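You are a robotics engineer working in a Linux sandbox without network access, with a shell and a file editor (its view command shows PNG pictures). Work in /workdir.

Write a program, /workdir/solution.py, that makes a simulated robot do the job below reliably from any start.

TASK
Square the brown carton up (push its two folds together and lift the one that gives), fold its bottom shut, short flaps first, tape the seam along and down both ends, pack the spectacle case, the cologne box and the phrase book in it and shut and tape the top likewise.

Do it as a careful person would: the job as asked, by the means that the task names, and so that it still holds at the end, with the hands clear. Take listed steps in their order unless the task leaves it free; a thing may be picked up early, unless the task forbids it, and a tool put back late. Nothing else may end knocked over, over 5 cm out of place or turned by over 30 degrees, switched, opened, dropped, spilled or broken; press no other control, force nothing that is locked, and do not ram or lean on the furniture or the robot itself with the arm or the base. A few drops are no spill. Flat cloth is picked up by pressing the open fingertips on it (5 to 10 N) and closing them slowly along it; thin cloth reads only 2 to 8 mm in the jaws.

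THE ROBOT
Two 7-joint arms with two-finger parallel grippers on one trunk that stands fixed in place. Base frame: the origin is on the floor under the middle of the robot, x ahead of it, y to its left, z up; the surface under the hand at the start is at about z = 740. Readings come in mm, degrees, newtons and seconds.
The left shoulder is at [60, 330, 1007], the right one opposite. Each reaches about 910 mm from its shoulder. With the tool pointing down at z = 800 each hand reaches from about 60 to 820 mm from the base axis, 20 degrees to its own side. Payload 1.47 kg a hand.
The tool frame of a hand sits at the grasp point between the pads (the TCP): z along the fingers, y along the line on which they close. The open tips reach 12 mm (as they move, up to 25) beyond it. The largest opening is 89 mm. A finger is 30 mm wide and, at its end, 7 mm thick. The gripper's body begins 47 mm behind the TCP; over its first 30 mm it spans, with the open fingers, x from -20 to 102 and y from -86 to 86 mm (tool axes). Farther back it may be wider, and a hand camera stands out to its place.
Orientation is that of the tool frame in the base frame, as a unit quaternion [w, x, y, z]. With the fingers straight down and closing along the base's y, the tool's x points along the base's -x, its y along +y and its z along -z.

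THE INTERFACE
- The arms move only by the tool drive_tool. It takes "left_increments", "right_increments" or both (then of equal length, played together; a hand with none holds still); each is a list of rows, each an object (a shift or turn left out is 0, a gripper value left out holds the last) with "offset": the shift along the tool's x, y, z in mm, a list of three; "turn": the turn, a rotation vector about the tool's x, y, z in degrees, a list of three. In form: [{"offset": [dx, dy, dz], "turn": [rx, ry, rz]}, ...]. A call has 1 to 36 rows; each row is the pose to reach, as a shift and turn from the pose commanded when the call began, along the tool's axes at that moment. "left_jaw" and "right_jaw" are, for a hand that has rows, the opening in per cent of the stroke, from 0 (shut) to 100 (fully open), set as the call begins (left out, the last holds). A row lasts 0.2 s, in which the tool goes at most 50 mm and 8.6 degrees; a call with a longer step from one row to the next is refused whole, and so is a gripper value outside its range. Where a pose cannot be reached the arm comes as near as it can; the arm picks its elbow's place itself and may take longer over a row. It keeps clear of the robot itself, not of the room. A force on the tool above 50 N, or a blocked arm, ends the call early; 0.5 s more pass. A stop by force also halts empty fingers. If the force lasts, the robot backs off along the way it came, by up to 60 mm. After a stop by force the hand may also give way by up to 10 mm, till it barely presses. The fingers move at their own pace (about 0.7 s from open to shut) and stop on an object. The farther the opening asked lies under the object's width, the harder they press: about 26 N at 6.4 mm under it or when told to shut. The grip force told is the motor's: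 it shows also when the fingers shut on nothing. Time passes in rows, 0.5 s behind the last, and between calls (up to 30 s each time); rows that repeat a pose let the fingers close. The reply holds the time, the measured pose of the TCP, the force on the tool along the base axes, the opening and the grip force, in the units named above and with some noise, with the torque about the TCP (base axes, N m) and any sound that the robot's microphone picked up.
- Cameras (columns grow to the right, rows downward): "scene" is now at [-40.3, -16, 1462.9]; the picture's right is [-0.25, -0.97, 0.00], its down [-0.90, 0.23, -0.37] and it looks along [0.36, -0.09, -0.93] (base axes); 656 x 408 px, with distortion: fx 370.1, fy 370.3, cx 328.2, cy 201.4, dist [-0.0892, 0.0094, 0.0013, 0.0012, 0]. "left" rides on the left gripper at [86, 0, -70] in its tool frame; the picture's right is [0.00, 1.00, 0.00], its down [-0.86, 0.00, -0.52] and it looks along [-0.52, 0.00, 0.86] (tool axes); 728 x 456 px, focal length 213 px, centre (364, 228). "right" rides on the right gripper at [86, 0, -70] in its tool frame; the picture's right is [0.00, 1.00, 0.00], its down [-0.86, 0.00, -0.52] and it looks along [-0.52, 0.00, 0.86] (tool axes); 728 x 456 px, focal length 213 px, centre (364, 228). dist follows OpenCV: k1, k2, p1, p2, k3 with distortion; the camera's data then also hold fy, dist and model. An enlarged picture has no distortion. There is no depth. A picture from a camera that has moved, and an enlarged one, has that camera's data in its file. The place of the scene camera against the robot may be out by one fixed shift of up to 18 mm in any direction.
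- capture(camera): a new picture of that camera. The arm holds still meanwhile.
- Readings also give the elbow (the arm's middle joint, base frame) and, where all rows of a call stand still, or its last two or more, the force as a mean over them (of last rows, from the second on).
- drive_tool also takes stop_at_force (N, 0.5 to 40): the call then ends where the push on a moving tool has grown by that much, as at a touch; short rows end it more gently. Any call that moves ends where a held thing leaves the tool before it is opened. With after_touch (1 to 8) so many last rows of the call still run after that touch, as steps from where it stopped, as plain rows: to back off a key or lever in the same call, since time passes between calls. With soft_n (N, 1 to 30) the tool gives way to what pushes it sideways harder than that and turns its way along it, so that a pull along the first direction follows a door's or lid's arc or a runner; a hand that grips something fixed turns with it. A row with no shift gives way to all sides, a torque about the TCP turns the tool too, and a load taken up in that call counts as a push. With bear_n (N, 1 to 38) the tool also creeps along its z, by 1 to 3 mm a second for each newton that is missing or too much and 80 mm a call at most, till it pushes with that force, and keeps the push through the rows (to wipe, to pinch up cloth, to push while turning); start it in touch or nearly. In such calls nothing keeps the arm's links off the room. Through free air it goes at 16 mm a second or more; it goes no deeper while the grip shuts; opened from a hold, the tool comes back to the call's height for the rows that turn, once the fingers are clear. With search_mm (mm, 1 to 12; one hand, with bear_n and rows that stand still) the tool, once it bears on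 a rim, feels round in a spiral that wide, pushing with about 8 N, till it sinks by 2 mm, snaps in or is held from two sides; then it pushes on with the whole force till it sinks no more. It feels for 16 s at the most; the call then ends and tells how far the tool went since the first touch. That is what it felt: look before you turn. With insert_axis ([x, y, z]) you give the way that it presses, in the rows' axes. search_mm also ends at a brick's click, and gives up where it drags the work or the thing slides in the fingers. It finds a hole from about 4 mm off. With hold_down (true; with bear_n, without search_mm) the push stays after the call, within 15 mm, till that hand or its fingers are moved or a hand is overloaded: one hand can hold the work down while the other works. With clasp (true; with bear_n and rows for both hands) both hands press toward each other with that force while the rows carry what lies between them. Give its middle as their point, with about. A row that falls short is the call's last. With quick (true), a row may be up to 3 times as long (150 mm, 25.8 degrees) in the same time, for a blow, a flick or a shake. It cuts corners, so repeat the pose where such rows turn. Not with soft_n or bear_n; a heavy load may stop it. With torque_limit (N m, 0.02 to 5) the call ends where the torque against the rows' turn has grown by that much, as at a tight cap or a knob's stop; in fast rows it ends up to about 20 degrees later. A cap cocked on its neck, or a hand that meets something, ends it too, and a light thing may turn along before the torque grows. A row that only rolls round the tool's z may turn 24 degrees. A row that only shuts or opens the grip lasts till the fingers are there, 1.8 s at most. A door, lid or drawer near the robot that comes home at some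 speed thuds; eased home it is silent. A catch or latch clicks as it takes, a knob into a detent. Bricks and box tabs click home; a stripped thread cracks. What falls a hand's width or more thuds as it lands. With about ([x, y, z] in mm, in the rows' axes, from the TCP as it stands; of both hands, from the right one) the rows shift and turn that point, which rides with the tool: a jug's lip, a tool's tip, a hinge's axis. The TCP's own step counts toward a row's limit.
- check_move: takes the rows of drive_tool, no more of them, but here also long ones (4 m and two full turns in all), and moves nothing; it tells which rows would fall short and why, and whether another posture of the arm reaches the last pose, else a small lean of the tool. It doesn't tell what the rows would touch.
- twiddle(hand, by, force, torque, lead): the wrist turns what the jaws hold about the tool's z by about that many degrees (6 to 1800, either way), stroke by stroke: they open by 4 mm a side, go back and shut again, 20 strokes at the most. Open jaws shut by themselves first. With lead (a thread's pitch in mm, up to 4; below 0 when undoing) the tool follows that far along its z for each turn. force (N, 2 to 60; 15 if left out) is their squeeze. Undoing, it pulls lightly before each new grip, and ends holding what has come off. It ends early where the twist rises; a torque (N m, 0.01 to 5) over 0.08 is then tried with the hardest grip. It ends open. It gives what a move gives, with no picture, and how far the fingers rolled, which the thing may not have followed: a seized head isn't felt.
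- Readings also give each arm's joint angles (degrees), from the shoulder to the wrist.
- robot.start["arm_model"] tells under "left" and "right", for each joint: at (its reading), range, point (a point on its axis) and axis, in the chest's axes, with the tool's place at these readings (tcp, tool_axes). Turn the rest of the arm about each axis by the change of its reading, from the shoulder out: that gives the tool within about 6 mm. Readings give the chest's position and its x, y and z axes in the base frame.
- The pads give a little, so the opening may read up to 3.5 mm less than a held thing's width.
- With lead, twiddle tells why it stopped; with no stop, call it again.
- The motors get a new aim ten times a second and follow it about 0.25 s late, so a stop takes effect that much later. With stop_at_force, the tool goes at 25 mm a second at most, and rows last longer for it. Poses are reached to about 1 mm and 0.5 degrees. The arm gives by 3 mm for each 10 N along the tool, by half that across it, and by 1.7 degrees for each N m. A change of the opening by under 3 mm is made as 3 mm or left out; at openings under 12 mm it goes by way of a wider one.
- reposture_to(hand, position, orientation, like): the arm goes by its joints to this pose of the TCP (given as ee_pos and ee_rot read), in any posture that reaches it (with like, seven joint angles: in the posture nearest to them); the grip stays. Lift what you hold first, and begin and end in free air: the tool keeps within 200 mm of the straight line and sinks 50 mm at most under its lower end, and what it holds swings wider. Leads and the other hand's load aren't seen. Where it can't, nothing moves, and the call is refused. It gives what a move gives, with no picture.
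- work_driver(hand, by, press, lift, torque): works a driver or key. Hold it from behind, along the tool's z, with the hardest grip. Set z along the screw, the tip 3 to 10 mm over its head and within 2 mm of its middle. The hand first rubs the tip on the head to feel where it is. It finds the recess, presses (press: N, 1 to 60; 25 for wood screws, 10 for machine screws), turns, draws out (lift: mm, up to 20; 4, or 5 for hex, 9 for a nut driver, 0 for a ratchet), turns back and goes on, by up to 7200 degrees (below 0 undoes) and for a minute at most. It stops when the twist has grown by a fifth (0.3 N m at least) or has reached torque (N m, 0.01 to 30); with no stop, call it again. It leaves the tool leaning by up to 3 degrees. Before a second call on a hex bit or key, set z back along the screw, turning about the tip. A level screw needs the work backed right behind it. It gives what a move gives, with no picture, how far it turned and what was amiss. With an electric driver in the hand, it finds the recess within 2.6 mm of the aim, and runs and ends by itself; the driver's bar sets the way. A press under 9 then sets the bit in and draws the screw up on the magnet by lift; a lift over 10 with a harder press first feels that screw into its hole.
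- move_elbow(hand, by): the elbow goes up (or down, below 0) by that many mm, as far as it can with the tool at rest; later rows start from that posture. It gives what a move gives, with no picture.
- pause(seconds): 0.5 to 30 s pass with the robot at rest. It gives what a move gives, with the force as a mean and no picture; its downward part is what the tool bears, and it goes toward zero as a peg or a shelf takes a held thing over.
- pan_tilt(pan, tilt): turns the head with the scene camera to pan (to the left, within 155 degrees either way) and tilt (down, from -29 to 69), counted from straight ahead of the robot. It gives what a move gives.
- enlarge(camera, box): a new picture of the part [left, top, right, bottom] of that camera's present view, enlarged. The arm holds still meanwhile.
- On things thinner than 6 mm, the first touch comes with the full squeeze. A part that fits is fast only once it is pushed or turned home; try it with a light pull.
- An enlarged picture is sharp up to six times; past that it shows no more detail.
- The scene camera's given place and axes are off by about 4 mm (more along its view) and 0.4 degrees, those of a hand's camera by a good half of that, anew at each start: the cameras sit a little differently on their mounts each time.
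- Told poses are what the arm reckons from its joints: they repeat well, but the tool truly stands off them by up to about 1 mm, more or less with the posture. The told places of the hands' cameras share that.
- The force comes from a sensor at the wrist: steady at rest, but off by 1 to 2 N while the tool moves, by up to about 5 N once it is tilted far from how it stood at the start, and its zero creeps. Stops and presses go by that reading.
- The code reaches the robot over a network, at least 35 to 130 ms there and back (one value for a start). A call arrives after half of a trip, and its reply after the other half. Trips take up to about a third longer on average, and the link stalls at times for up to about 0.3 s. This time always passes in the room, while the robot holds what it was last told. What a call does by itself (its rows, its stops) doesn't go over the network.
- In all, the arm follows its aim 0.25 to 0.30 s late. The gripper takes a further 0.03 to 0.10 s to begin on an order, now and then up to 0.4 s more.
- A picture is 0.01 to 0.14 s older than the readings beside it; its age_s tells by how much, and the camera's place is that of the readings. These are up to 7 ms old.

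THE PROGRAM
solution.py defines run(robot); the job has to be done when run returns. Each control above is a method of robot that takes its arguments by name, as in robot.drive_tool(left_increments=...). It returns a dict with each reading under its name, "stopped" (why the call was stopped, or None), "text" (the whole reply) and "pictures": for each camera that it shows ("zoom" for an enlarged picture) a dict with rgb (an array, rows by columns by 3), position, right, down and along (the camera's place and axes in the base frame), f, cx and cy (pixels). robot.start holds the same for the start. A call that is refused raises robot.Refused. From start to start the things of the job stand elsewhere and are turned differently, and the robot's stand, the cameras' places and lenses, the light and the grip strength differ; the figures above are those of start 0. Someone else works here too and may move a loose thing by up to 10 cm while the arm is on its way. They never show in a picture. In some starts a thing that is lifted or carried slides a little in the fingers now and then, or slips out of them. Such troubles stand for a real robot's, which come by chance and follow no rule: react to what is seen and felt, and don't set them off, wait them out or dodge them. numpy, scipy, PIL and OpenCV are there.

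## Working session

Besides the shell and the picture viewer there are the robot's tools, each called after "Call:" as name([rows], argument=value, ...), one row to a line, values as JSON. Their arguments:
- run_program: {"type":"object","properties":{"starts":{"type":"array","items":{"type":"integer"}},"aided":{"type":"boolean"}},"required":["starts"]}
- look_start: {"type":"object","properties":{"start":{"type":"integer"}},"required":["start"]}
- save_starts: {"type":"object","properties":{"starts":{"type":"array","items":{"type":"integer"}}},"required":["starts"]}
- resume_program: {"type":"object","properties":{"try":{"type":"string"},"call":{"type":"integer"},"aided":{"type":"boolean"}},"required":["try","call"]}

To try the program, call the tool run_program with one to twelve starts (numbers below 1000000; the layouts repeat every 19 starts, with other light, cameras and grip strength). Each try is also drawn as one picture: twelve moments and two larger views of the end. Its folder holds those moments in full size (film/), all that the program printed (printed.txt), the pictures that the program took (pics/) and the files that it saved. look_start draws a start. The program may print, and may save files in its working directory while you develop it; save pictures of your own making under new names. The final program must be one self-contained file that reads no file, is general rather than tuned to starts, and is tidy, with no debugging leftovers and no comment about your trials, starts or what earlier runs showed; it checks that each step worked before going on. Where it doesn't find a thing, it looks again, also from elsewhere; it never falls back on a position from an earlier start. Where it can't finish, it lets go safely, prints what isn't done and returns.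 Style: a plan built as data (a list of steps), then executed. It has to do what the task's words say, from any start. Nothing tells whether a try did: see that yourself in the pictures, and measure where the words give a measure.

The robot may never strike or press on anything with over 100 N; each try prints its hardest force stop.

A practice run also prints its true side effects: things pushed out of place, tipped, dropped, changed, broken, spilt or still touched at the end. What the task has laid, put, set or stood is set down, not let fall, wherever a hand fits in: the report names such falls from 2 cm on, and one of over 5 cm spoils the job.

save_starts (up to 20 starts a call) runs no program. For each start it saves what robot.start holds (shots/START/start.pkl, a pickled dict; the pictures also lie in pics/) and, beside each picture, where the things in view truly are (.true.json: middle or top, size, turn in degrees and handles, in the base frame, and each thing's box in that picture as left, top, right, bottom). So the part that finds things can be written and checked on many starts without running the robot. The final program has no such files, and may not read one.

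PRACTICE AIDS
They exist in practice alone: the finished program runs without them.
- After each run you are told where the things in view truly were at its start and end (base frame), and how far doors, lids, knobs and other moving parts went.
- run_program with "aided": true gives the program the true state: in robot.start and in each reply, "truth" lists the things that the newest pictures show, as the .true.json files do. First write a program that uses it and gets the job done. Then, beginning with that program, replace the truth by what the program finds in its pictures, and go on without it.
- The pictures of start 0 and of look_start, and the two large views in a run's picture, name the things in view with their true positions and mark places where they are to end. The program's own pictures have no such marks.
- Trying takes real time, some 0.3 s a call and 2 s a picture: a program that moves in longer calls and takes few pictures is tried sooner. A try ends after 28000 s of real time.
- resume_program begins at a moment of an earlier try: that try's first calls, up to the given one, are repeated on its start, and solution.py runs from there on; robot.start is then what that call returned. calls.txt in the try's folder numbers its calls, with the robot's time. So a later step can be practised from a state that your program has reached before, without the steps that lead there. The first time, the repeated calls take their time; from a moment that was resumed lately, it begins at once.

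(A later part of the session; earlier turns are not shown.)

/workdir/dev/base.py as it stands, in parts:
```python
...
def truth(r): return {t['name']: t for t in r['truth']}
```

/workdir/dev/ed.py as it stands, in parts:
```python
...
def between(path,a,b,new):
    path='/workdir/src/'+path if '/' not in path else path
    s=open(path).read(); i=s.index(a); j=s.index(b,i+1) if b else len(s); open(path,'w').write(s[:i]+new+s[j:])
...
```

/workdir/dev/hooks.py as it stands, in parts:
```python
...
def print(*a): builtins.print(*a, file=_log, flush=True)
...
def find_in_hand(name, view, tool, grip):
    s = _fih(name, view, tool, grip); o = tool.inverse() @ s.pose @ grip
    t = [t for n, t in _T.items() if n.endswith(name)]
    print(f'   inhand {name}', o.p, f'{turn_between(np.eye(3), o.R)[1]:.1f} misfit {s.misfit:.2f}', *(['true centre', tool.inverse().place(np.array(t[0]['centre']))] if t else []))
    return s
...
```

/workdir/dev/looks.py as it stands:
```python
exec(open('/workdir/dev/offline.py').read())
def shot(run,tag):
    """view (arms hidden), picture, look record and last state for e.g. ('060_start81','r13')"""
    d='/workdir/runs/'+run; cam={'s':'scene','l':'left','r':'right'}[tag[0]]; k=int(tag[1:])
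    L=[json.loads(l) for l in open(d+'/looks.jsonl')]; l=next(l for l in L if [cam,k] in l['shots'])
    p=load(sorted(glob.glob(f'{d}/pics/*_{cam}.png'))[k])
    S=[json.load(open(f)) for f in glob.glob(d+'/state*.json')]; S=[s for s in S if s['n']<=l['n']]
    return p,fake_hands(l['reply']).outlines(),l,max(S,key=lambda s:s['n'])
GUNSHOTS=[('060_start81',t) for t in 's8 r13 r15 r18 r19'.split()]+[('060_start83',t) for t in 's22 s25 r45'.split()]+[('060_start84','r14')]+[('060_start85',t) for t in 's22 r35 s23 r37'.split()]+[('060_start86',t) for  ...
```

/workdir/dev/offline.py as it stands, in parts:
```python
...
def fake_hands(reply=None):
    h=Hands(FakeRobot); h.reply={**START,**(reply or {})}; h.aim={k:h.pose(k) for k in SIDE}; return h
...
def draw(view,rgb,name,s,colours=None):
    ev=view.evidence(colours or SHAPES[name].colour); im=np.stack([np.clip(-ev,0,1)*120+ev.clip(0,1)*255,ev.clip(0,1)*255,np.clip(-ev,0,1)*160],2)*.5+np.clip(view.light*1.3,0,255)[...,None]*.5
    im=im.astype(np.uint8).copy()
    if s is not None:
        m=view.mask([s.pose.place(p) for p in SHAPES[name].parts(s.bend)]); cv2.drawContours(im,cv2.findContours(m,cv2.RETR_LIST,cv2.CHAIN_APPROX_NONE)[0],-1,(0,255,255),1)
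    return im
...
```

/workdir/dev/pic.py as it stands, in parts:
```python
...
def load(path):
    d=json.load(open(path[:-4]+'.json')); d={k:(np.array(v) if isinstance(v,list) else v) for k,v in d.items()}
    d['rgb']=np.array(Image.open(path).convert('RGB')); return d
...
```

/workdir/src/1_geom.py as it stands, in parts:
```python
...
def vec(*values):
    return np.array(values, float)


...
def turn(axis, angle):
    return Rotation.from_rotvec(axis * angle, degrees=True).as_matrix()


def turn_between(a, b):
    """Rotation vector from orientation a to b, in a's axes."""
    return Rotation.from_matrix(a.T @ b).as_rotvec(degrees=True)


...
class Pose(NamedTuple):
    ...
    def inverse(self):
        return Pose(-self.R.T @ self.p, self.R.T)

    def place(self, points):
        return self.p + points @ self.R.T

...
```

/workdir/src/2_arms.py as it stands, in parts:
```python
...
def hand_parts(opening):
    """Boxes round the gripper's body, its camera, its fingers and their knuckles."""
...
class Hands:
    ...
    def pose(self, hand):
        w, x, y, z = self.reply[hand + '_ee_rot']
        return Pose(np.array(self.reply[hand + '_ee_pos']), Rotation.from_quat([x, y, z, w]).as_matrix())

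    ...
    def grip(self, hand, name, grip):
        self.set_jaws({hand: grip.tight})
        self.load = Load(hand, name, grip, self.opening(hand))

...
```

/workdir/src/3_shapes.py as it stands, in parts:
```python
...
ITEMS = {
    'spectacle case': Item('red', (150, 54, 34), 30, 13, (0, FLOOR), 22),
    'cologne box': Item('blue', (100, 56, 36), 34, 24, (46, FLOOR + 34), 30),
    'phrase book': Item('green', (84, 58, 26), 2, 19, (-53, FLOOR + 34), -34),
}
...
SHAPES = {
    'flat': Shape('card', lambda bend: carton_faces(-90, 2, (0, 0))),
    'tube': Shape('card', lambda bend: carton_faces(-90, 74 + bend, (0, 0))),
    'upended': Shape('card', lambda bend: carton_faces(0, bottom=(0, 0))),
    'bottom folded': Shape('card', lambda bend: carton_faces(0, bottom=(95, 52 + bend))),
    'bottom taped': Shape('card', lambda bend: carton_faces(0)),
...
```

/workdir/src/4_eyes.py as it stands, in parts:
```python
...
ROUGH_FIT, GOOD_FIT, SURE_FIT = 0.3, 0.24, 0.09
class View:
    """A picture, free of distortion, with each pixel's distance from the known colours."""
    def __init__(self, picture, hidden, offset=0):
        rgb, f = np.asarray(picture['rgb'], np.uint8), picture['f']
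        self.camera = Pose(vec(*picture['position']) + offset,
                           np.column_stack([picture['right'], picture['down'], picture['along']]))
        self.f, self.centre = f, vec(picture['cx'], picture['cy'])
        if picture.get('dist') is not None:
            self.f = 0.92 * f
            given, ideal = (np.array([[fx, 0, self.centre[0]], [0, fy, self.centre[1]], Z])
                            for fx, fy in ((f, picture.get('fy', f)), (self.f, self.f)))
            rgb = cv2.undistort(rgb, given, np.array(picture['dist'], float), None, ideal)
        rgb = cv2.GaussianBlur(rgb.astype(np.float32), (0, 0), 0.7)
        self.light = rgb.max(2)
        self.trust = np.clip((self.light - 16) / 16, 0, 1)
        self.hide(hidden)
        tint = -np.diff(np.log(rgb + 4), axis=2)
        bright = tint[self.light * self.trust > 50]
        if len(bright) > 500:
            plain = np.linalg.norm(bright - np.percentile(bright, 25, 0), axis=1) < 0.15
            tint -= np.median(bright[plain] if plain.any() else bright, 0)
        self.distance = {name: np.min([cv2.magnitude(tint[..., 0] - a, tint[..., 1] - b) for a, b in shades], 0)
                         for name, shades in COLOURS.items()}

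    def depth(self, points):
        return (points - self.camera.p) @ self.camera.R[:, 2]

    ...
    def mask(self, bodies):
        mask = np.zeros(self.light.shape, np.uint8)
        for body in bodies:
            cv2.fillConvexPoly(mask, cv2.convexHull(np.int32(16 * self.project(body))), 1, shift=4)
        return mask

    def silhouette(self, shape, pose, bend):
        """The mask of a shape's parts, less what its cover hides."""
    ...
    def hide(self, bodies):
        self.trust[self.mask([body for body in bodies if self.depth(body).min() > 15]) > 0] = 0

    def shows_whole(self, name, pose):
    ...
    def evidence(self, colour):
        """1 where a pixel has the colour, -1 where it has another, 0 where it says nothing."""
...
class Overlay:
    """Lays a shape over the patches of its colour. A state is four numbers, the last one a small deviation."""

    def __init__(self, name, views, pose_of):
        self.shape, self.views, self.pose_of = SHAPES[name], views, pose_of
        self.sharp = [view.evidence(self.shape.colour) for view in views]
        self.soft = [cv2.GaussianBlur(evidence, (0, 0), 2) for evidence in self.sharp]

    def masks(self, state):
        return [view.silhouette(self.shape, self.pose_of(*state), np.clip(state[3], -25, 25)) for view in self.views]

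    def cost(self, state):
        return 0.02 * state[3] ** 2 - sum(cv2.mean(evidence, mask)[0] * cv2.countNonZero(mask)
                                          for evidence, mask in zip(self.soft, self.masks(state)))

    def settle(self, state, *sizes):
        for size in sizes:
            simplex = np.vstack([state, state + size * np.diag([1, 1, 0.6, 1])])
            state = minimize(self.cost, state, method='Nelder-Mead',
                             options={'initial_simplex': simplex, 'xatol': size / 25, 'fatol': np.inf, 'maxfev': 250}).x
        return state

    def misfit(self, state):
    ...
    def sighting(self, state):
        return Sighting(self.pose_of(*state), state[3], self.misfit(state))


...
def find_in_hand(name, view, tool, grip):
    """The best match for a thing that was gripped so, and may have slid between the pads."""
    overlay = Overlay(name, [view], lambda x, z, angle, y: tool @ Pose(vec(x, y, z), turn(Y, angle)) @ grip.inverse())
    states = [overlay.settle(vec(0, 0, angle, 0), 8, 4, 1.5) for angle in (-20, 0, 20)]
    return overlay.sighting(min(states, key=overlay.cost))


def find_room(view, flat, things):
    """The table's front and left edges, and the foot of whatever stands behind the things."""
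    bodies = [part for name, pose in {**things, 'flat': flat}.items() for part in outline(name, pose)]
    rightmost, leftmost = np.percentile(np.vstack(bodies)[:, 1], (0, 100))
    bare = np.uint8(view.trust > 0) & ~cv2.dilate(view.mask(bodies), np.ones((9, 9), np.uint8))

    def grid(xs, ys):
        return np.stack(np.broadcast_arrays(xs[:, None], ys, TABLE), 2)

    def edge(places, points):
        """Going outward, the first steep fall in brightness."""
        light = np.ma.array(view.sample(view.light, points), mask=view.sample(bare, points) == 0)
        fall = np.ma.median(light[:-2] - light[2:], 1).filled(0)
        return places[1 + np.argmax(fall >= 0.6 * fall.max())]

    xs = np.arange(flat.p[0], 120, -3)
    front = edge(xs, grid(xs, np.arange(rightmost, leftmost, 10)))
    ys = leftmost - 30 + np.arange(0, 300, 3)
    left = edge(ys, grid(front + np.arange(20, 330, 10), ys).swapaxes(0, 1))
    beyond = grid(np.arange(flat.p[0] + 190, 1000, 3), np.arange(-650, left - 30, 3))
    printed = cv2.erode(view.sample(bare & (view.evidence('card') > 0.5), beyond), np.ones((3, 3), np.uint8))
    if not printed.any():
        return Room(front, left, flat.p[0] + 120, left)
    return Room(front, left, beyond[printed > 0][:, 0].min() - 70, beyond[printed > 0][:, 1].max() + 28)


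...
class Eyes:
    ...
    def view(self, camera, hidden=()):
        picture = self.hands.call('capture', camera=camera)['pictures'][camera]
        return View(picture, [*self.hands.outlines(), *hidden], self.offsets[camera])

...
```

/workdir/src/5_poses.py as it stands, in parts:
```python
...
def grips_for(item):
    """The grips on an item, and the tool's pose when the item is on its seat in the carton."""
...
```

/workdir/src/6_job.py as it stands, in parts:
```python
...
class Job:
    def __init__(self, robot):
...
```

```bash
cd /workdir && cat > dev/mk_inhand.py <<'E'
exec(open('/workdir/dev/looks.py').read())
import os
out=[]
for d in sorted(glob.glob('/workdir/runs/0[6-9]*_start*')):
    if not all(os.path.exists(f'{d}/{f}') for f in ('calls.txt','truth.jsonl','looks.jsonl')): continue
    try:
        calls=[int(l.split()[0]) for l in open(d+'/calls.txt') if l.strip().endswith('capture')]
        T={t['n']:t['truth'] for t in map(json.loads,open(d+'/truth.jsonl'))}
        pics=[p for p in sorted(glob.glob(d+'/pics/*.png')) if not os.path.basename(p).startswith('000')]
        if len(pics)!=len(calls) or set(T)-set(calls): continue
        mounts={}
        for l in map(json.loads,open(d+'/looks.jsonl')):
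            for cam,k in l['shots']:
                if cam!='scene' and cam not in mounts:
                    j=json.load(open(sorted(glob.glob(f'{d}/pics/*_{cam}.json'))[k]))
                    mounts[cam]=fake_hands(l['reply']).pose(cam).inverse()@Pose(vec(*j['position']),np.column_stack([j['right'],j['down'],j['along']]))
    except Exception as e: print(d,e); continue
    for n,p in zip(calls,pics):
        cam=p[:-4].split('_')[-1]
        if cam not in mounts or n not in T: continue
        j=json.load(open(p[:-3]+'json')); tool=Pose(vec(*j['position']),np.column_stack([j['right'],j['down'],j['along']]))@mounts[cam].inverse()
        for t in T[n]:
            if t['name'] in ITEMS:
                o=tool.inverse().place(np.array(t['centre']))
                if abs(o[0])<45 and abs(o[1])<5 and 0<o[2]<40: out.append(dict(pic=p,cam=cam,name=t['name'],tool=(tool.p,tool.R),o=o,tilt=t['tilt']))
pickle.dump(out,open('/tmp/inhand.pkl','wb')); print(len(out))
E
python3 dev/mk_inhand.py; cat > dev/t_inhand.py <<'E'
exec(open('/workdir/dev/looks.py').read())
if len(sys.argv)>2: exec(open(sys.argv[2]).read())
D=pickle.load(open('/tmp/inhand.pkl','rb'))
def case(c,gain=1):
    tool=Pose(*c['tool']); item=ITEMS[c['name']]; p=load(c['pic'])
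    if gain!=1:
        p['rgb']=np.clip(p['rgb']*gain+np.random.default_rng(0).normal(0,1.2,p['rgb'].shape),0,255).round().astype(np.uint8)
    v=View(p,[tool.place(q) for q in hand_parts(item.size[1]-1)]); g=grips_for(item)[0][0].tool
    return v,tool,g,item,p
def test(c,gain=1):
    v,tool,g,item,_=case(c,gain); s=find_in_hand(c['name'],v,tool,g)
    centre=(tool.inverse()@s.pose).place(item.size[2]/2*Z); o=tool.inverse()@s.pose@g
    return centre-c['o'],turn_between(np.eye(3),o.R)[1],s.misfit,np.median(v.light[:200])
if sys.argv[1]!='none':
  from multiprocessing import Pool
  names=sys.argv[1].split(',')
  for name in ITEMS:
    if name.split()[0] not in names: continue
    C=[c for c in D if c['name']==name]
    with Pool(2) as P: R=P.map(test,C)
    e=np.array([r[0] for r in R]); m=np.array([r[2] for r in R]); ok=m<ROUGH_FIT
    print(name,len(C),'unseen',(~ok).sum(),'median',np.median(e[ok],0),'p95',np.percentile(np.abs(e[ok]-np.median(e[ok],0)),95,0))
    for c,r in zip(C,R):
        if r[2]<ROUGH_FIT and (abs(r[0][0])>9 or abs(abs(r[1])-c['tilt'])>9): print('   ',c['pic'][14:],r[0],round(r[1]),c['tilt'],round(r[2],2),round(r[3]))
E
time python3 dev/t_inhand.py cologne,phrase,spectacle
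```

```text
930
spectacle case 302 unseen 0 median [-1.  -0.2  9.5] p95 [3.8 3.2 5.3]
    085_start178/pics/463_right.png [ 0.4 -0.1  8.9] -2 180 0.04 116
    085_start178/pics/466_right.png [ 1.8 -1.   8.9] -1 179 0.03 83
    085_start178/pics/468_right.png [ 1.3 -1.2  8.8] -1 180 0.03 81
cologne box 313 unseen 6 median [-3.8 -0.6  4.4] p95 [5.1 3.7 6.2]
    063_start102/pics/430_right.png [-5.8  0.2  7.5] -11 0 0.17 66
    070_start118/pics/444_right.png [-1.5 -0.7 18.4] 27 0 0.15 99
    094_start195/pics/399_right.png [-92.7   6.4  14.6] 29 0 0.12 78
    094_start195/pics/443_right.png [-98.    6.7  21.8] 33 0 0.17 75
    094_start195/pics/465_right.png [-77.3   2.9   9.1] 33 0 0.18 83
    094_start195/pics/487_right.png [-73.9   2.3   7.7] 33 0 0.18 80
    094_start195/pics/509_right.png [-98.8   6.9  12.6] 22 0 0.13 88
phrase book 315 unseen 18 median [-0.7 -0.2  0.5] p95 [5.1 3.2 6.2]
    060_start82/pics/472_right.png [-1.5 -2.6  0.4] 0 180 0.08 147
    060_start82/pics/475_right.png [-0.4 -1.1  1. ] 0 180 0.03 79
    060_start82/pics/477_right.png [ 1.  -0.5 -1.4] 1 180 0.03 63
    060_start82/pics/479_right.png [ 1.7 -1.1 -0.4] 1 180 0.03 71
    075_start147/pics/479_left.png [-15.1  -1.4  15.6] -6 0 0.09 161
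    085_start177/pics/432_left.png [-9.8 -0.5  4.6] -2 0 0.06 164
real	1m34.343s
user	2m55.798s
sys	0m6.903s
```

```bash
cd /workdir && cat > /tmp/v2.py <<'E'
import sys; args=sys.argv[1:]; sys.argv=['','none']+([args.pop(0)] if args[0].endswith('.py') else [])
exec(open('/workdir/dev/t_inhand.py').read())
ims=[]
for key in args:
    c=next(c for c in D if key in c['pic']); v,tool,g,item,p=case(c); s=find_in_hand(c['name'],v,tool,g)
    ov=Overlay(c['name'],[v],lambda x,z,a,y: tool@Pose(vec(x,y,z),turn(Y,a))@g.inverse())
    print(key,'nominal',round(ov.cost(vec(0,0,0,0))),round(ov.misfit(vec(0,0,0,0)),2),'area',ov.masks(vec(0,0,0,0))[0].sum(),'best',round(-(ov.soft[0]*v.silhouette(SHAPES[c['name']],s.pose,0)).sum()),round(s.misfit,2))
    im=draw(v,p['rgb'],c['name'],s); m=ov.masks(vec(0,0,0,0))[0]; cv2.drawContours(im,cv2.findContours(m,cv2.RETR_LIST,cv2.CHAIN_APPROX_NONE)[0],-1,(255,0,0),1)
    ims.append(np.vstack([np.clip(p['rgb'][170:420,240:490]*2.5,0,255).astype(np.uint8),im[170:420,240:490]]))
Image.fromarray(np.hstack(ims)).save('/tmp/s.png')
E
python3 /tmp/v2.py start195/pics/399 start195/pics/443 start195/pics/421 070_start118/pics/444 063_start102/pics/430 075_start147/pics/479
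```

```text
start195/pics/399 nominal -1265 1.0 area 18825 best -1802 0.12
start195/pics/443 nominal -785 1.0 area 18832 best -1058 0.17
start195/pics/421 nominal -2569 0.33 area 19142 best -3430 0.22
070_start118/pics/444 nominal -787 1.0 area 18815 best -1985 0.15
063_start102/pics/430 nominal -4932 0.2 area 19003 best -5273 0.17
075_start147/pics/479 nominal -1671 0.27 area 11454 best -2321 0.09
```

View /tmp/s.png

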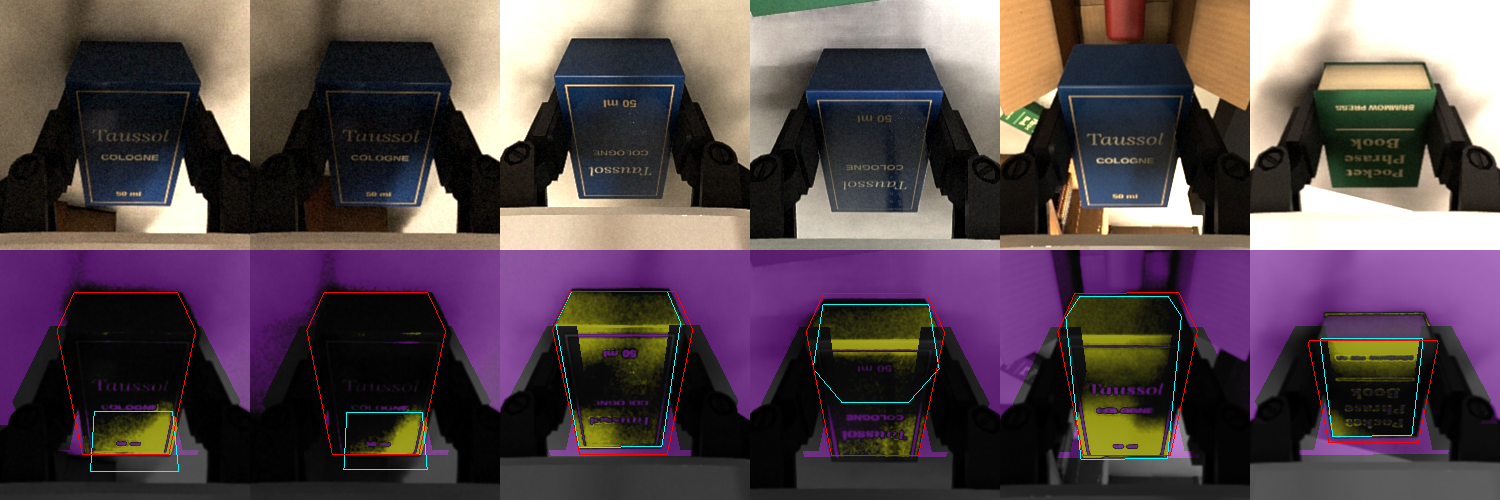

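```bash
cd /workdir && cat > /tmp/var1.py <<'E'
import os
W=float(os.environ.get('W',0.4)); PR=float(os.environ.get('PR',0))
_hide=View.hide
def hide(self,bodies):
    if not hasattr(self,'shade'): self.shade=1-self.trust
    m=self.mask([body for body in bodies if self.depth(body).min() > 15]) > 0
    self.trust[m]=0; self.shade[m]=0
View.hide=hide
def find_in_hand(name, view, tool, grip):
    overlay = Overlay(name, [view], lambda x, z, angle, y: tool @ Pose(vec(x, y, z), turn(Y, angle)) @ grip.inverse())
    overlay.sharp=[overlay.sharp[0]+W*view.shade]; overlay.soft=[cv2.GaussianBlur(overlay.sharp[0], (0, 0), 2)]
    c=overlay.cost
    overlay.cost=lambda s: c(s)+PR*np.linalg.norm(s[:3])
    states = [overlay.settle(vec(0, 0, angle, 0), 8, 4, 1.5) for angle in (-20, 0, 20)]
    return overlay.sighting(min(states, key=overlay.cost))
E
cat > /tmp/t2.py <<'E'
import sys; var=sys.argv[1:]; sys.argv=['','none']+var
exec(open('/workdir/dev/t_inhand.py').read())
from multiprocessing import Pool
import os
for name in os.environ.get('N','cologne box').split(','):
  C=[c for c in D if c['name']==name and c['tilt']<4]; C=[c for i,c in enumerate(C) if i%4==0 or any(k in c['pic'] for k in('start195','070_start118','075_start147'))]
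  for gain in (1,0.5):
    with Pool(2) as P: R=P.starmap(test,[(c,gain) for c in C])
    e=np.array([[*r[0],r[1]] for r in R]); m=np.array([r[2] for r in R]); ok=m<ROUGH_FIT; med=np.median(e[ok],0)
    print(name,gain,len(C),'unseen',(~ok).sum(),'median',med,'p90',np.percentile(np.abs(e[ok]-med),90,0),'max',np.abs(e[ok]-med).max(0),'misfit',np.percentile(m,[50,90]).round(2)*100)
E
python3 /tmp/t2.py; for W in 0.3 0.6; do echo W $W; W=$W python3 /tmp/t2.py /tmp/var1.py; done; echo prior; W=0.4 PR=20 python3 /tmp/t2.py /tmp/var1.py
```

```text
cologne box 1 87 unseen 2 median [-3.8 -0.7  4.7 -2.4] p90 [4.9 3.6 5.2 4.3] max [95.   7.6 17.1 35.9] misfit [11. 18.]
cologne box 0.5 87 unseen 63 median [-6.  -1.3  4.  -3.4] p90 [15.2  3.7 10.1 14.8] max [86.2  5.1 23.4 33. ] misfit [100. 100.]
W 0.3
cologne box 1 87 unseen 0 median [-2.9 -0.5  3.9 -2.5] p90 [3.4 3.  5.1 3.2] max [5.5 4.6 9.2 5.9] misfit [10. 13.]
cologne box 0.5 87 unseen 7 median [-2.1 -0.7  3.6 -2.4] p90 [5.2 2.7 5.2 8.1] max [19.1 16.  24.4 21.9] misfit [14. 19.]
W 0.6
cologne box 1 87 unseen 0 median [-2.2 -0.5  3.3 -2.4] p90 [3.7 3.  5.3 3. ] max [ 5.1  4.5 10.   8.2] misfit [ 9. 11.]
cologne box 0.5 87 unseen 4 median [ 1.3 -0.3  2.5 -2.9] p90 [20.8  5.9 18.3 16.5] max [75.1 38.4 92.4 32.7] misfit [12. 20.]
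prior
cologne box 1 87 unseen 0 median [-1.3 -0.4  0.9 -0.3] p90 [3.4 3.1 3.8 1.4] max [4.6 4.7 7.4 2.1] misfit [10. 12.]
cologne box 0.5 87 unseen 5 median [-0.  -0.7  0.3 -0. ] p90 [5.  3.1 3.9 1.8] max [19.2 16.8 29.1 20.1] misfit [13. 16.]
```

```bash
cd /workdir && cat > /tmp/t3.py <<'E'
import sys; var=sys.argv[1:]; sys.argv=['','none']+var
exec(open('/workdir/dev/t_inhand.py').read())
from multiprocessing import Pool
def t(c,dx,da):
    v,tool,g,item,_=case(c); s=find_in_hand(c['name'],v,tool,g@Pose(vec(dx,0,0),turn(Y,da)))
    centre=(tool.inverse()@s.pose).place(item.size[2]/2*Z); o=tool.inverse()@s.pose@g
    return [*(centre-c['o']),turn_between(np.eye(3),o.R)[1],s.misfit]
for name in ITEMS:
  C=[c for c in D if c['name']==name and c['tilt']<4]; C=[c for i,c in enumerate(C) if i%10==0 or any(k in c['pic'] for k in('start195/pics/399','070_start118','075_start147'))]
  for dx,da in ((0,0),(25,0),(-25,0),(0,15)):
    with Pool(2) as P: R=np.array(P.starmap(t,[(c,dx,da) for c in C]))
    ok=R[:,4]<ROUGH_FIT; e=R[ok,:4]
    print(name[:6],dx,da,len(C),'unseen',(~ok).sum(),'median',np.median(e,0),'p90',np.percentile(np.abs(e),90,0),'max',np.abs(e).max(0))
E
W=0.35 PR=0 python3 /tmp/t3.py /tmp/var1.py; echo; W=0.35 PR=12 python3 /tmp/t3.py /tmp/var1.py
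```

```text
specta 0 0 38 unseen 0 median [-1.1  0.   9.7 -2.1] p90 [ 3.6  2.6 13.3  2.6] max [ 4.1  4.  14.9 17.3]
specta 25 0 38 unseen 0 median [-1.2  0.   9.8 -2.1] p90 [ 3.6  2.6 13.1  2.7] max [ 4.2  4.  14.9 17.6]
specta -25 0 38 unseen 0 median [-1.2  0.   9.6 -2.1] p90 [ 3.6  2.6 12.9  2.5] max [ 4.1  4.2 15.  17.5]
specta 0 15 38 unseen 0 median [-1.1 -0.   9.7 -2.2] p90 [ 3.6  2.6 13.1  2.7] max [ 4.1  4.  14.9 17.4]
cologn 0 0 39 unseen 0 median [-2.8 -0.4  3.7 -2.8] p90 [4.9 3.  7.3 5.5] max [ 6.8  4.1 11.8  6.5]
cologn 25 0 39 unseen 0 median [-2.8 -0.5  4.1 -2.5] p90 [5.1 3.  8.  5.7] max [ 6.7  4.2 11.4  6.8]
cologn -25 0 39 unseen 0 median [-2.9 -0.2  3.9 -2.6] p90 [5.4 3.  8.8 6.4] max [ 6.7  4.2 11.4  7.1]
cologn 0 15 39 unseen 0 median [-2.6 -0.4  3.7 -2.8] p90 [4.8 3.  8.  5. ] max [ 6.8  4.2 11.8  6.8]
phrase 0 0 38 unseen 0 median [-0.8  0.2  0.2  0.5] p90 [4.2 2.8 5.5 1.3] max [5.6 3.7 7.6 3.4]
phrase 25 0 38 unseen 0 median [-0.9  0.2  0.4  0.4] p90 [4.2 2.8 5.5 1.2] max [5.7 3.7 7.7 3.3]
phrase -25 0 38 unseen 0 median [-0.7  0.1  0.1  0.5] p90 [4.2 2.9 5.5 1.6] max [42.8 11.1 32.  16.4]
phrase 0 15 38 unseen 0 median [-0.7  0.1  0.4  0.5] p90 [4.4 2.8 5.5 1.3] max [5.7 3.7 7.9 3.5]

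specta 0 0 38 unseen 0 median [-1.2  0.   9.5 -2.1] p90 [ 3.6  2.6 13.1  2.7] max [ 4.1  4.  14.9 16.1]
specta 25 0 38 unseen 0 median [-1.2  0.1  9.7 -2.1] p90 [ 3.6  2.6 12.9  2.5] max [ 4.3  4.  14.9 16.7]
specta -25 0 38 unseen 0 median [-1.1  0.   9.7 -2.2] p90 [ 3.6  2.6 12.9  2.8] max [ 4.1  4.  15.   9.5]
specta 0 15 38 unseen 0 median [-1.1  0.   9.6 -2.3] p90 [ 3.6  2.6 12.8  2.9] max [ 4.1  4.  14.8 17.3]
cologn 0 0 39 unseen 0 median [-1.5 -0.5  1.3 -0.8] p90 [4.2 3.  5.4 1.6] max [5.8 4.1 9.2 2.1]
cologn 25 0 39 unseen 0 median [-2.8 -0.4  3.  -1.6] p90 [4.6 3.1 7.2 3.6] max [ 6.4  4.3 10.6  4.7]
cologn -25 0 39 unseen 0 median [-2.  -0.5  3.4 -2.2] p90 [4.3 2.9 7.3 4.8] max [ 6.4  4.2 10.2  5.6]
cologn 0 15 39 unseen 0 median [-3.2 -0.5  4.1 -5.4] p90 [ 4.7  3.   8.2 10.4] max [ 6.8  4.2 11.6 12.4]
phrase 0 0 38 unseen 0 median [ 0.1  0.2 -0.6  0.7] p90 [2.3 2.8 3.6 1.9] max [5.6 4.  4.9 4.3]
phrase 25 0 38 unseen 0 median [-4.8  0.1  2.3 -1.2] p90 [7.5 2.6 7.1 1.9] max [10.   3.4  9.1  2.4]
phrase -25 0 38 unseen 0 median [ 4.4  0.2 -3.3  2.5] p90 [8.6 4.7 6.7 4.9] max [11.7  6.   8.5  8. ]
phrase 0 15 38 unseen 0 median [-2.2  0.2  0.8 -0.8] p90 [5.1 2.8 5.3 1.6] max [6.4 3.7 7.  2.1]
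```

```bash
cd /workdir && dev/do <<'E'
sub(E,"""        self.trust = np.clip((self.light - 16) / 16, 0, 1)
        self.hide(hidden)
""","""        self.trust = np.clip((self.light - 16) / 16, 0, 1)
        self.shade = 1 - self.trust
        self.hide(hidden)
""")
sub(E,"""        self.trust[self.mask([body for body in bodies if self.depth(body).min() > 15]) > 0] = 0
""","""        hidden = self.mask([body for body in bodies if self.depth(body).min() > 15]) > 0
        self.trust[hidden] = self.shade[hidden] = 0
""")
sub(E,"""    def __init__(self, name, views, pose_of):
        self.shape, self.views, self.pose_of = SHAPES[name], views, pose_of
        self.sharp = [view.evidence(self.shape.colour) for view in views]
""","""    def __init__(self, name, views, pose_of, in_shade=False):
        self.shape, self.views, self.pose_of = SHAPES[name], views, pose_of
        self.sharp = [view.evidence(self.shape.colour) + 0.35 * in_shade * view.shade for view in views]
""")
sub(E,'''    """The best match for a thing that was gripped so, and may have slid between the pads."""
    overlay = Overlay(name, [view], lambda x, z, angle, y: tool @ Pose(vec(x, y, z), turn(Y, angle)) @ grip.inverse())
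''','''    """The best match for a thing that was gripped so, and may have slid between the pads."""
    def pose_of(x, z, angle, y):
        return tool @ Pose(vec(x, y, z), turn(Y, angle)) @ grip.inverse()

    # An item lies right under the hand, in its shadow: there, what is too dark to show a colour speaks for it.
    overlay = Overlay(name, [view], pose_of, in_shade=name in ITEMS)
''')
E
python3 dev/t_inhand.py cologne,phrase,spectacle; grep -h "inhand spec" runs/070_start118/log.txt runs/075_start147/log.txt
```

```text
spectacle case 302 unseen 0 median [-0.9 -0.2  9. ] p95 [3.8 3.1 8.4]
    063_start102/pics/367_left.png [-3.4  2.7 -1.4] -15 0 0.05 92
    063_start95/pics/382_right.png [-3.9  3.5  2.3] -12 0 0.06 129
    063_start98/pics/467_right.png [-3.4 -0.7  1.5] -17 0 0.06 146
    064_start103/pics/384_right.png [0.2 0.7 0.7] -13 0 0.04 134
    064_start107/pics/367_right.png [-2.7  1.9  1.4] -15 0 0.05 114
    064_start110/pics/396_left.png [ 0.4 -0.5  0.2] -16 0 0.07 123
    067_start121/pics/369_left.png [-1.  -2.3  3.7] -15 0 0.06 127
    067_start122/pics/363_right.png [-0.4  2.6 -1.5] -11 0 0.04 133
    072_start126/pics/371_left.png [-1.5 -0.6  0.1] -17 0 0.05 130
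    072_start129/pics/373_left.png [-5.5 -0.7  4.9] -16 0 0.07 159
    072_start133/pics/390_right.png [ 1.6  0.4 -3.2] -16 0 0.05 140
    075_start140/pics/374_left.png [ 1.4  0.9 -2. ] -14 0 0.05 107
    075_start141/pics/375_right.png [-3.4 -1.3  2.4] -16 0 0.06 136
    075_start145/pics/375_right.png [-0.3 -2.7  0.8] -16 0 0.05 118
    075_start148/pics/383_left.png [-4.  -1.5  1.3] -15 0 0.07 101
    078_start159/pics/370_left.png [-2.6 -0.6  2.9] -14 0 0.05 149
    078_start160/pics/403_right.png [-4.4 -1.2  2.3] -18 0 0.06 128
    078_start164/pics/366_right.png [-1.7 -0.1 -0.1] -16 0 0.05 127
    085_start178/pics/438_left.png [-0.8  1.3  1.5] -16 0 0.05 123
    085_start178/pics/463_right.png [ 0.   0.  -1.2] -15 180 0.06 116
    085_start178/pics/466_right.png [ 1.8 -1.   8.7] -1 179 0.03 83
    085_start178/pics/468_right.png [ 1.5 -1.2  8.5] -1 180 0.03 81
    085_start179/pics/373_right.png [-1.6 -0.4  1.8] -14 0 0.05 146
    092_start183/pics/437_right.png [-0.2 -2.  -0.6] -13 0 0.05 126
    092_start186/pics/377_left.png [ 1.2 -0.1  0.1] -17 0 0.07 155
    094_start198/pics/443_right.png [-4.5 -0.1 -2. ] -16 0 0.05 100
cologne box 313 unseen 0 median [-2.8 -0.4  3.8] p95 [4.1 3.5 5.9]
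    067_start121/pics/401_right.png [-0.8 -1.9  3.9] -9 0 0.1 115
    072_start131/pics/413_right.png [-0.8 -1.3  2.5] -21 4 0.11 134
phrase book 315 unseen 0 median [-0.5 -0.2  0.4] p95 [4.5 3.2 6.1]
    060_start82/pics/472_right.png [-0.9 -2.5  0. ] 1 180 0.04 147
    060_start82/pics/475_right.png [-0.3 -1.2  0.8] 0 180 0.03 79
    060_start82/pics/477_right.png [ 0.9 -0.5 -1.3] 1 180 0.03 63
    060_start82/pics/479_right.png [ 1.8 -1.1 -0.5] 1 180 0.03 71
   inhand spectacle case [ 3.2 -1.8  9. ] -2.1 misfit 0.04 true centre [26.1 -0.2 26.2]
   inhand spectacle case [ 2.7 -0.4  8.4] -1.1 misfit 0.03 true centre [26.2 -0.1 26.4]
   inhand spectacle case [ 5.  -0.3 13.1] -2.6 misfit 0.04 true centre [29.7 -0.5 26.5]
   inhand spectacle case [ 3.5  0.2 14.2] -1.6 misfit 0.04 true centre [26.7  0.2 26.2]
   inhand spectacle case [ 3.6 -0.5 12.4] -1.5 misfit 0.03 true centre [27.3 -0.6 26.7]
```

```bash
cd /workdir && python3 /tmp/v2.py 067_start121/pics/401 072_start131/pics/413 094_start198/pics/443 072_start126/pics/371 start195/pics/399 075_start147/pics/479
```

```text
067_start121/pics/401 nominal -6212 0.16 area 19056 best -6560 0.1
072_start131/pics/413 nominal -4700 0.2 area 18696 best -5214 0.11
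094_start198/pics/443 nominal -24988 0.13 area 38436 best -28279 0.05
072_start126/pics/371 nominal -14854 0.28 area 39077 best -22388 0.05
start195/pics/399 nominal -1265 1.0 area 18825 best -1479 0.11
075_start147/pics/479 nominal -1671 0.27 area 11454 best -2305 0.05
```

View /tmp/s.png

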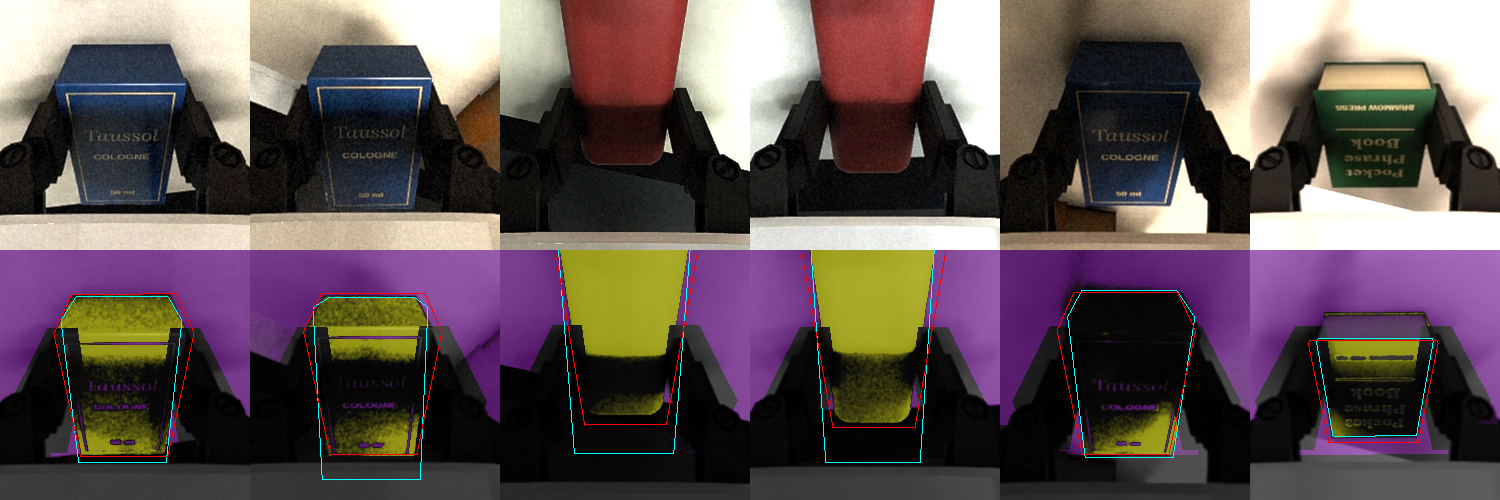

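```bash
cd /workdir && dev/do <<'E'
sub(E,"""pose_of, in_shade=False):""","""pose_of, shade=0):""")
sub(E,"""0.35 * in_shade * view.shade""","""shade * view.shade""")
between(E,"""    # An item lies right under the hand""","""def find_room""","""    # What is too dark to show a colour may or may not be part of an item; the lesser slide is believed.
    fits = []
    for shade in (0, 0.35) if name in ITEMS else (0,):
        overlay = Overlay(name, [view], pose_of, shade)
        state = min((overlay.settle(vec(0, 0, angle, 0), 8, 4, 1.5) for angle in (-20, 0, 20)), key=overlay.cost)
        fits.append((overlay.misfit(state) > ROUGH_FIT, np.linalg.norm(state), overlay.sighting(state)))
    return min(fits, key=lambda fit: fit[:2])[2]


""")
E
grep -n "def find_in_hand" -A20 src/4_eyes.py; python3 dev/t_inhand.py cologne,phrase,spectacle; python3 /tmp/t2.py
```

```text
170:def find_in_hand(name, view, tool, grip):
171-    """The best match for a thing that was gripped so, and may have slid between the pads."""
172-    def pose_of(x, z, angle, y):
173-        return tool @ Pose(vec(x, y, z), turn(Y, angle)) @ grip.inverse()
174-
175-    # What is too dark to show a colour may or may not be part of an item; the lesser slide is believed.
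176-    fits = []
177-    for shade in (0, 0.35) if name in ITEMS else (0,):
178-        overlay = Overlay(name, [view], pose_of, shade)
179-        state = min((overlay.settle(vec(0, 0, angle, 0), 8, 4, 1.5) for angle in (-20, 0, 20)), key=overlay.cost)
180-        fits.append((overlay.misfit(state) > ROUGH_FIT, np.linalg.norm(state), overlay.sighting(state)))
181-    return min(fits, key=lambda fit: fit[:2])[2]
182-
183-
184-def find_room(view, flat, things):
185-    """The table's front and left edges, and the foot of whatever stands behind the things."""
186-    bodies = [part for name, pose in {**things, 'flat': flat}.items() for part in outline(name, pose)]
187-    rightmost, leftmost = np.percentile(np.vstack(bodies)[:, 1], (0, 100))
188-    bare = np.uint8(view.trust > 0) & ~cv2.dilate(view.mask(bodies), np.ones((9, 9), np.uint8))
189-
190-    def grid(xs, ys):
spectacle case 302 unseen 0 median [-0.9 -0.2  9.4] p95 [3.8 3.1 5.3]
    085_start178/pics/463_right.png [ 0.4 -0.1  8.9] -2 180 0.04 116
    085_start178/pics/466_right.png [ 1.8 -1.   8.7] -1 179 0.03 83
    085_start178/pics/468_right.png [ 1.5 -1.2  8.5] -1 180 0.03 81
cologne box 313 unseen 0 median [-2.9 -0.5  3.8] p95 [4.1 3.4 5.9]
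phrase book 315 unseen 0 median [-0.5 -0.1  0.4] p95 [4.5 3.2 5.9]
    060_start82/pics/472_right.png [-0.9 -2.5  0. ] 1 180 0.04 147
    060_start82/pics/475_right.png [-0.3 -1.2  0.8] 0 180 0.03 79
    060_start82/pics/477_right.png [ 1.  -0.5 -1.4] 1 180 0.03 63
    060_start82/pics/479_right.png [ 1.7 -1.1 -0.4] 1 180 0.03 71
cologne box 1 87 unseen 0 median [-2.8 -0.4  3.7 -2.2] p90 [3.8 3.  5.1 3.1] max [5.3 4.6 9.3 5.5] misfit [10. 13.]
cologne box 0.5 87 unseen 8 median [-1.5 -0.7  3.2 -2.2] p90 [5.8 3.  5.2 6.7] max [20.6 16.8 25.5 22.2] misfit [14. 20.]
```

```bash
cd /workdir && grep -n "def is_packed" -A16 src/6_job.py; grep -h "^area" runs/0[6-9]*/log.txt | awk '{print int($2/250)*250}' | sort -n | uniq -c | tr '\n' ';'; echo; for s in 201 208; do awk '/== 11/,/== 12/' runs/094_start$s/log.txt | cut -c1-170 | head -32; done; dev/build quiet from=094:10 s=195
```

```text
160:    def is_packed(self, name):
161-        item = ITEMS[name]
162-        area = max(area_inside(view, self.carton, item.colour) for view in self.eyes.look(['scene', *SIDE]))
163-        note('area', area / (item.size[0] * item.size[1]))
164-        if area < 0.15 * item.size[0] * item.size[1]:
165-            return False
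166-        del self.things[name]
167-        return True
168-
169-    # -- the carton's body
170-
171-    def slide_flat(self):
172-        """Slides the flat carton to where both folds and all later steps have room."""
173-        hands = self.hands
174-        goal = choose_site(self.things, self.room, lambda site: [(site, (40, 215))] + [
175-            (self.carton.toward(site, part), (118, 175)) for part in (0.25, 0.5, 0.75, 1)], SQUARING_PLACE, (60, 150))
176-        rest = {hand: fingertips(vec(0, 130 * side, 14), from_end(hand, 65), FOLD_OPENING, -FINGER_HALF_WIDTH)
    352 0;
== 11 pack the phrase book call 377 t 686
pack fault 27.850257036050625
   379 l q [-42 -38  -5 123  -3  95 -46] fault 0.09
   383 r q [-10   3  -2 100  11  42 -19] fault 0.10
   see phrase book [r] at [737.1  98.7] 82.5 bend 0 misfit 0.03 moved 4 err [-0.9  1.7] -0.5
   at ['pack:1643', 'choose_grip:1449', 'draw_clear:1473', 'press:430'] call 404
Could not pack the phrase book: the push does not settle.
   406 r q [-41 -38  -5 123  -3  95 -46] fault 0.11
   see flared [s] at [ 399. -222.] 2.5 bend -1 misfit 0.04 moved 12
   see tape gun [s] at [ 681.2 -586.7] 11.3 bend 2 misfit 0.02 moved 15
   see phrase book [s] at [682.1  68. ] 84.3 bend 0 misfit 0.05 moved 63 err [-0.9 -2. ] 0.3
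   see flared [s] at [ 400.  -222.5] 2.9 bend -1 misfit 0.04 moved 13
   see flared [s] at [ 398.6 -221.7] 2.6 bend -2 misfit 0.03 moved 12
   see flared [s] at [ 401.  -221.7] 2.3 bend 0 misfit 0.04 moved 13
   418 l q [ 42  -7   4 107 -23  60  54] fault 0.15
   see flared [l] at [ 396.1 -218.1] 3.9 bend -5 misfit 0.04 moved 8 err [-3.4 -5.6] 0.9
   423 r q [-29 -30   5 129  17  54 -30] fault 0.06
   see flared [r] at [ 397.5 -211.7] 1.6 bend -0 misfit 0.07 moved 2 err [-2.   0.8] -1.4
area 0.0
pack fault 0.1562285164937845
   431 r q [-37 -39  -8 123  -5  95 -44] fault 0.06
   435 l q [ 22  17  -2  67   0  94 -75] fault 0.16
   see phrase book [l] at [680.8  69.4] 84.3 bend 2 misfit 0.03 moved 2 err [-2.2 -0.6] 0.3
   inhand phrase book [-8.9  1.5  8.4] -1.5 misfit 1.00 true centre [-19.6  -0.   15.5]
   see flared [l] at [ 399.9 -212.2] 3.2 bend -1 misfit 0.06 moved 10 err [0.4 0.3] 0.2
   inhand phrase book [-4.2  1.8  2.9] -0.3 misfit 0.04 true centre [-20.6  -0.4  15.5]
seated at -3.580211605481395
area 0.9087533239757427
   peek  wall 87 87 B 90 90 90 90 T 0 0 -43 -43 [471, -206, 790] -87 90
== 12 fold the top shut call 459 t 842
== 11 pack the phrase book call 374 t 681
pack fault 13746.83611009543
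   376 r q [-14 -10   8 112 -25  51  50] fault 0.08
   see phrase book [r] at [654.5  82.1] 47.6 bend -0 misfit 0.04 moved 2 err [-0.5  1.1] -0.4
   see phrase book [r] at [561.7 116.2] 48.5 bend 0 misfit 0.04 moved 1 err [-0.3  2.2] -0.5
pack fault 0.13887997447785616
   397 r q [-17 -42 -19 123 -13  97 -33] fault 0.11
   401 l q [  22   17   -1   68    0   94 -111] fault 0.14
   see phrase book [l] at [559.3 113.1] 48.5 bend 0 misfit 0.04 moved 4 err [-2.7 -0.9] -0.5
   inhand phrase book [-5.   0.8  0. ] -0.2 misfit 0.12 true centre [-21.8  -0.2  15.6]
   see flared [l] at [ 358.  -210.6] 1.7 bend -6 misfit 0.06 moved 3 err [0.5 0.4] -1.3
   inhand phrase book [-4.3  1.5 -1.3] -0.1 misfit 0.04 true centre [-22.3  -0.1  16. ]
seated at 0.7535397034864673
area 0.9508730987471864
   peek  wall 88 88 B 90 90 90 90 T 0 0 -43 -42 [429, -205, 790] -87 90
== 12 fold the top shut call 425 t 777
resume 094_start195 343
```

```bash
cd /workdir && grep -h "^area" runs/0[6-9]*/log.txt | awk '{printf "%.1f\n", $2}' | sort -n | uniq -c | tr '\n' ';'; echo; for f in runs/0[6-9]*/log.txt; do awk -v f=$f '/^== /{s=$0} /^area/{if($2>0.02&&$2<0.4) print f, s, $2}' $f; done | cut -c1-120 | head -30; grep -n "def press" -A16 src/2_arms.py; grep -n "def draw_clear" -A24 src/6_job.py
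```

```text
     65 0.0;      1 0.3;      2 0.7;     33 0.8;    171 0.9;     46 1.0;      2 1.1;      2 1.3;      6 1.4;     14 1.5;      8 1.6;      1 1.7;      1 1.8;
runs/060_start83/log.txt == 11 pack the phrase book call 369 t 684 0.3345446781526609
258:    def press(self, directions, newtons, stiffness, reach=25):
259-        """Feeds each hand along its direction till it pushes with that force."""
260-        fed = dict.fromkeys(directions, 0.0)
261-        for _ in range(14):
262-            lack = {hand: newtons + self.force(hand) @ way for hand, way in directions.items()}
263-            if max(map(abs, lack.values())) < 0.7 + 0.1 * newtons:
264-                return
265-            feed = {hand: float(np.clip(lack[hand] / stiffness, -6, 6)) for hand in directions}
266-            fed = {hand: fed[hand] + feed[hand] for hand in directions}
267-            require(max(fed.values()) < reach, 'nothing pushes back where the carton should be')
268-            self.play({hand: [self.aim[hand].moved(feed[hand] * way * part) for part in (0.5, 1, 1, 1)]
269-                       for hand, way in directions.items()})
270-        raise Trouble('the push does not settle')
271-
272-    def aloft(self, hand, pose):
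273-        """The pose at a height where neither hand nor load can swing into anything, and that on its own side."""
274-        over = pose.at_height(TRAVEL_HEIGHT + (80 if self.holds(hand) else 0))
379:    def draw_clear(self, name, way):
380-        """With a fingertip, draws a thing that is out of reach or too hemmed in for a grip to a better place."""
381-        hands, thing = self.hands, self.things[name]
382-        _, hand, touch = self.best_grip(name, touches(name, thing), lambda _, touch: [thing.moved(way) @ touch.tool])
383-        _, above, at = self.reach_for(name, hand, touch, [thing.moved(way) @ touch.tool])
384-        hands.feel_way({hand: [above, at.moved(6 * Z)]})
385-        hands.press({hand: -Z}, 6 if name in ITEMS else 14, 3.5)
386-        hands.shift({hand: way}, 6)
387-        self.things[name] = self.things[name].moved(way)
388-        hands.move({hand: self.way_to(hand, self.things[name], touch)[1::-1]}, 10)
389-        self.aim_at(name, hand, touch)
390-
391-    def aim_at(self, name, hand, grip):
392-        self.things[name] = self.home_in(name, self.things[name], lambda seen: {hand: self.way_to(hand, seen, grip)[0]})
393-
394-    def reach_for(self, name, hand, grip, onward):
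395-        """Takes a hand over a thing, in a posture that also suits the onward poses; gives the way down."""
396-        self.park(OTHER[hand])
397-        self.enter({hand: [*self.way_to(hand, self.things[name], grip), *onward]}, {hand: grip.wide})
398-        self.aim_at(name, hand, grip)
399-        self.hands.tare(hand)
400-        return self.way_to(hand, self.things[name], grip)
401-
402-    def take(self, name, hand, grip, onward=()):
403-        """Grips a thing and lifts it a little."""
```

Call:
resume_program(try="094_start195", call=343, aided=true)

```text
start 195: the program ran to its end; ended at 1139 s after 243 calls; force stops 0; side effects: none; picture: runs/095_start195/film.png
truly, at the start (base frame, mm): brown carton middle [478.0, -163.0, 742.0], turned -102.0 degrees; spectacle case middle [456.0, 157.0, 757.0], turned 7.0 degrees; brown carton inside top [436.0, -154.0, 813.0], turned -102.0 degrees; cologne box middle [421.0, 33.0, 758.0], turned 18.0 degrees; phrase book middle [576.0, 36.0, 753.0], turned -139.0 degrees; brown carton back bottom flap middle [366.0, -282.0, 751.0], turned to 0.0 degrees (shut 90.0, open 0.0); brown carton back wall middle [448.0, -300.0, 751.0], turned to 178.0 degrees (shut 90.0, open 0.0); brown carton front bottom flap middle [396.0, -145.0, 742.0], turned to 0.0 degrees (shut 90.0, open 0.0); brown carton left bottom flap middle [407.0, -112.0, 748.0], turned to 0.0 degrees (shut 90.0, open 0.0); brown carton left wall middle [485.0, -129.0, 748.0], turned to 2.0 degrees (shut 90.0, open 0.0); brown carton back top flap middle [530.0, -318.0, 751.0], turned to 0.0 degrees (shut 90.0, open 0.0); brown carton front top flap middle [560.0, -181.0, 742.0], turned to 0.0 degrees (shut 90.0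, open 0.0); brown carton left top flap middle [563.0, -146.0, 748.0], turned to 0.0 degrees (shut 90.0, open 0.0); cover of the grey paperback book middle [730.0, 370.0, 1069.0], turned to -0.0 degrees (shut 0.0, open 180.0); front half of the grey paperback book middle [730.0, 370.0, 1064.0], turned to -0.0 degrees (shut 0.0, open 180.0); grey paperback book middle [730.0, 370.0, 1055.0], turned -84.0 degrees
truly, at the end (base frame, mm): brown carton middle [466.0, -213.0, 790.0], turned -88.0 degrees; red tape gun middle [398.0, -570.0, 769.0], turned 10.0 degrees; brown carton right top flap middle [395.0, -290.0, 834.0], turned to 90.0 degrees (shut 90.0, open 0.0); brown carton right wall middle [397.0, -325.0, 790.0], turned to 87.3 degrees (shut 90.0, open 0.0); brown carton back top flap middle [358.0, -223.0, 838.0], turned to 90.3 degrees (shut 90.0, open 0.0)
truly, parts that move: brown carton back bottom flap turns from 90 (shut) to 0 (open) degrees: 0 at the start, -1 to 90.5 on the way, 90.1 at the end; brown carton back wall turns from 90 (shut) to 0 (open) degrees: 178 at the start, 52.9 to 178 on the way, 92.7 at the end; brown carton front bottom flap turns from 90 (shut) to 0 (open) degrees: 0 at the start, -0.7 to 90.5 on the way, 90.1 at the end; brown carton left bottom flap turns from 90 (shut) to 0 (open) degrees: 0 at the start, 0 to 162.6 on the way, 89.8 at the end; brown carton left wall turns from 90 (shut) to 0 (open) degrees: 2 at the start, 2 to 127.1 on the way, 87.3 at the end; brown carton back top flap turns from 90 (shut) to 0 (open) degrees: 0 at the start, -85.4 to 90.3 on the way, 90.3 at the end; brown carton front top flap turns from 90 (shut) to 0 (open) degrees: 0 at the start, -87.4 to 90.3 on the way, 90.3 at the end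; brown carton left top flap turns from 90 (shut) to 0 (open) degrees: 0 at the start, 0 to 102.7 on the way, 90 at the end
```

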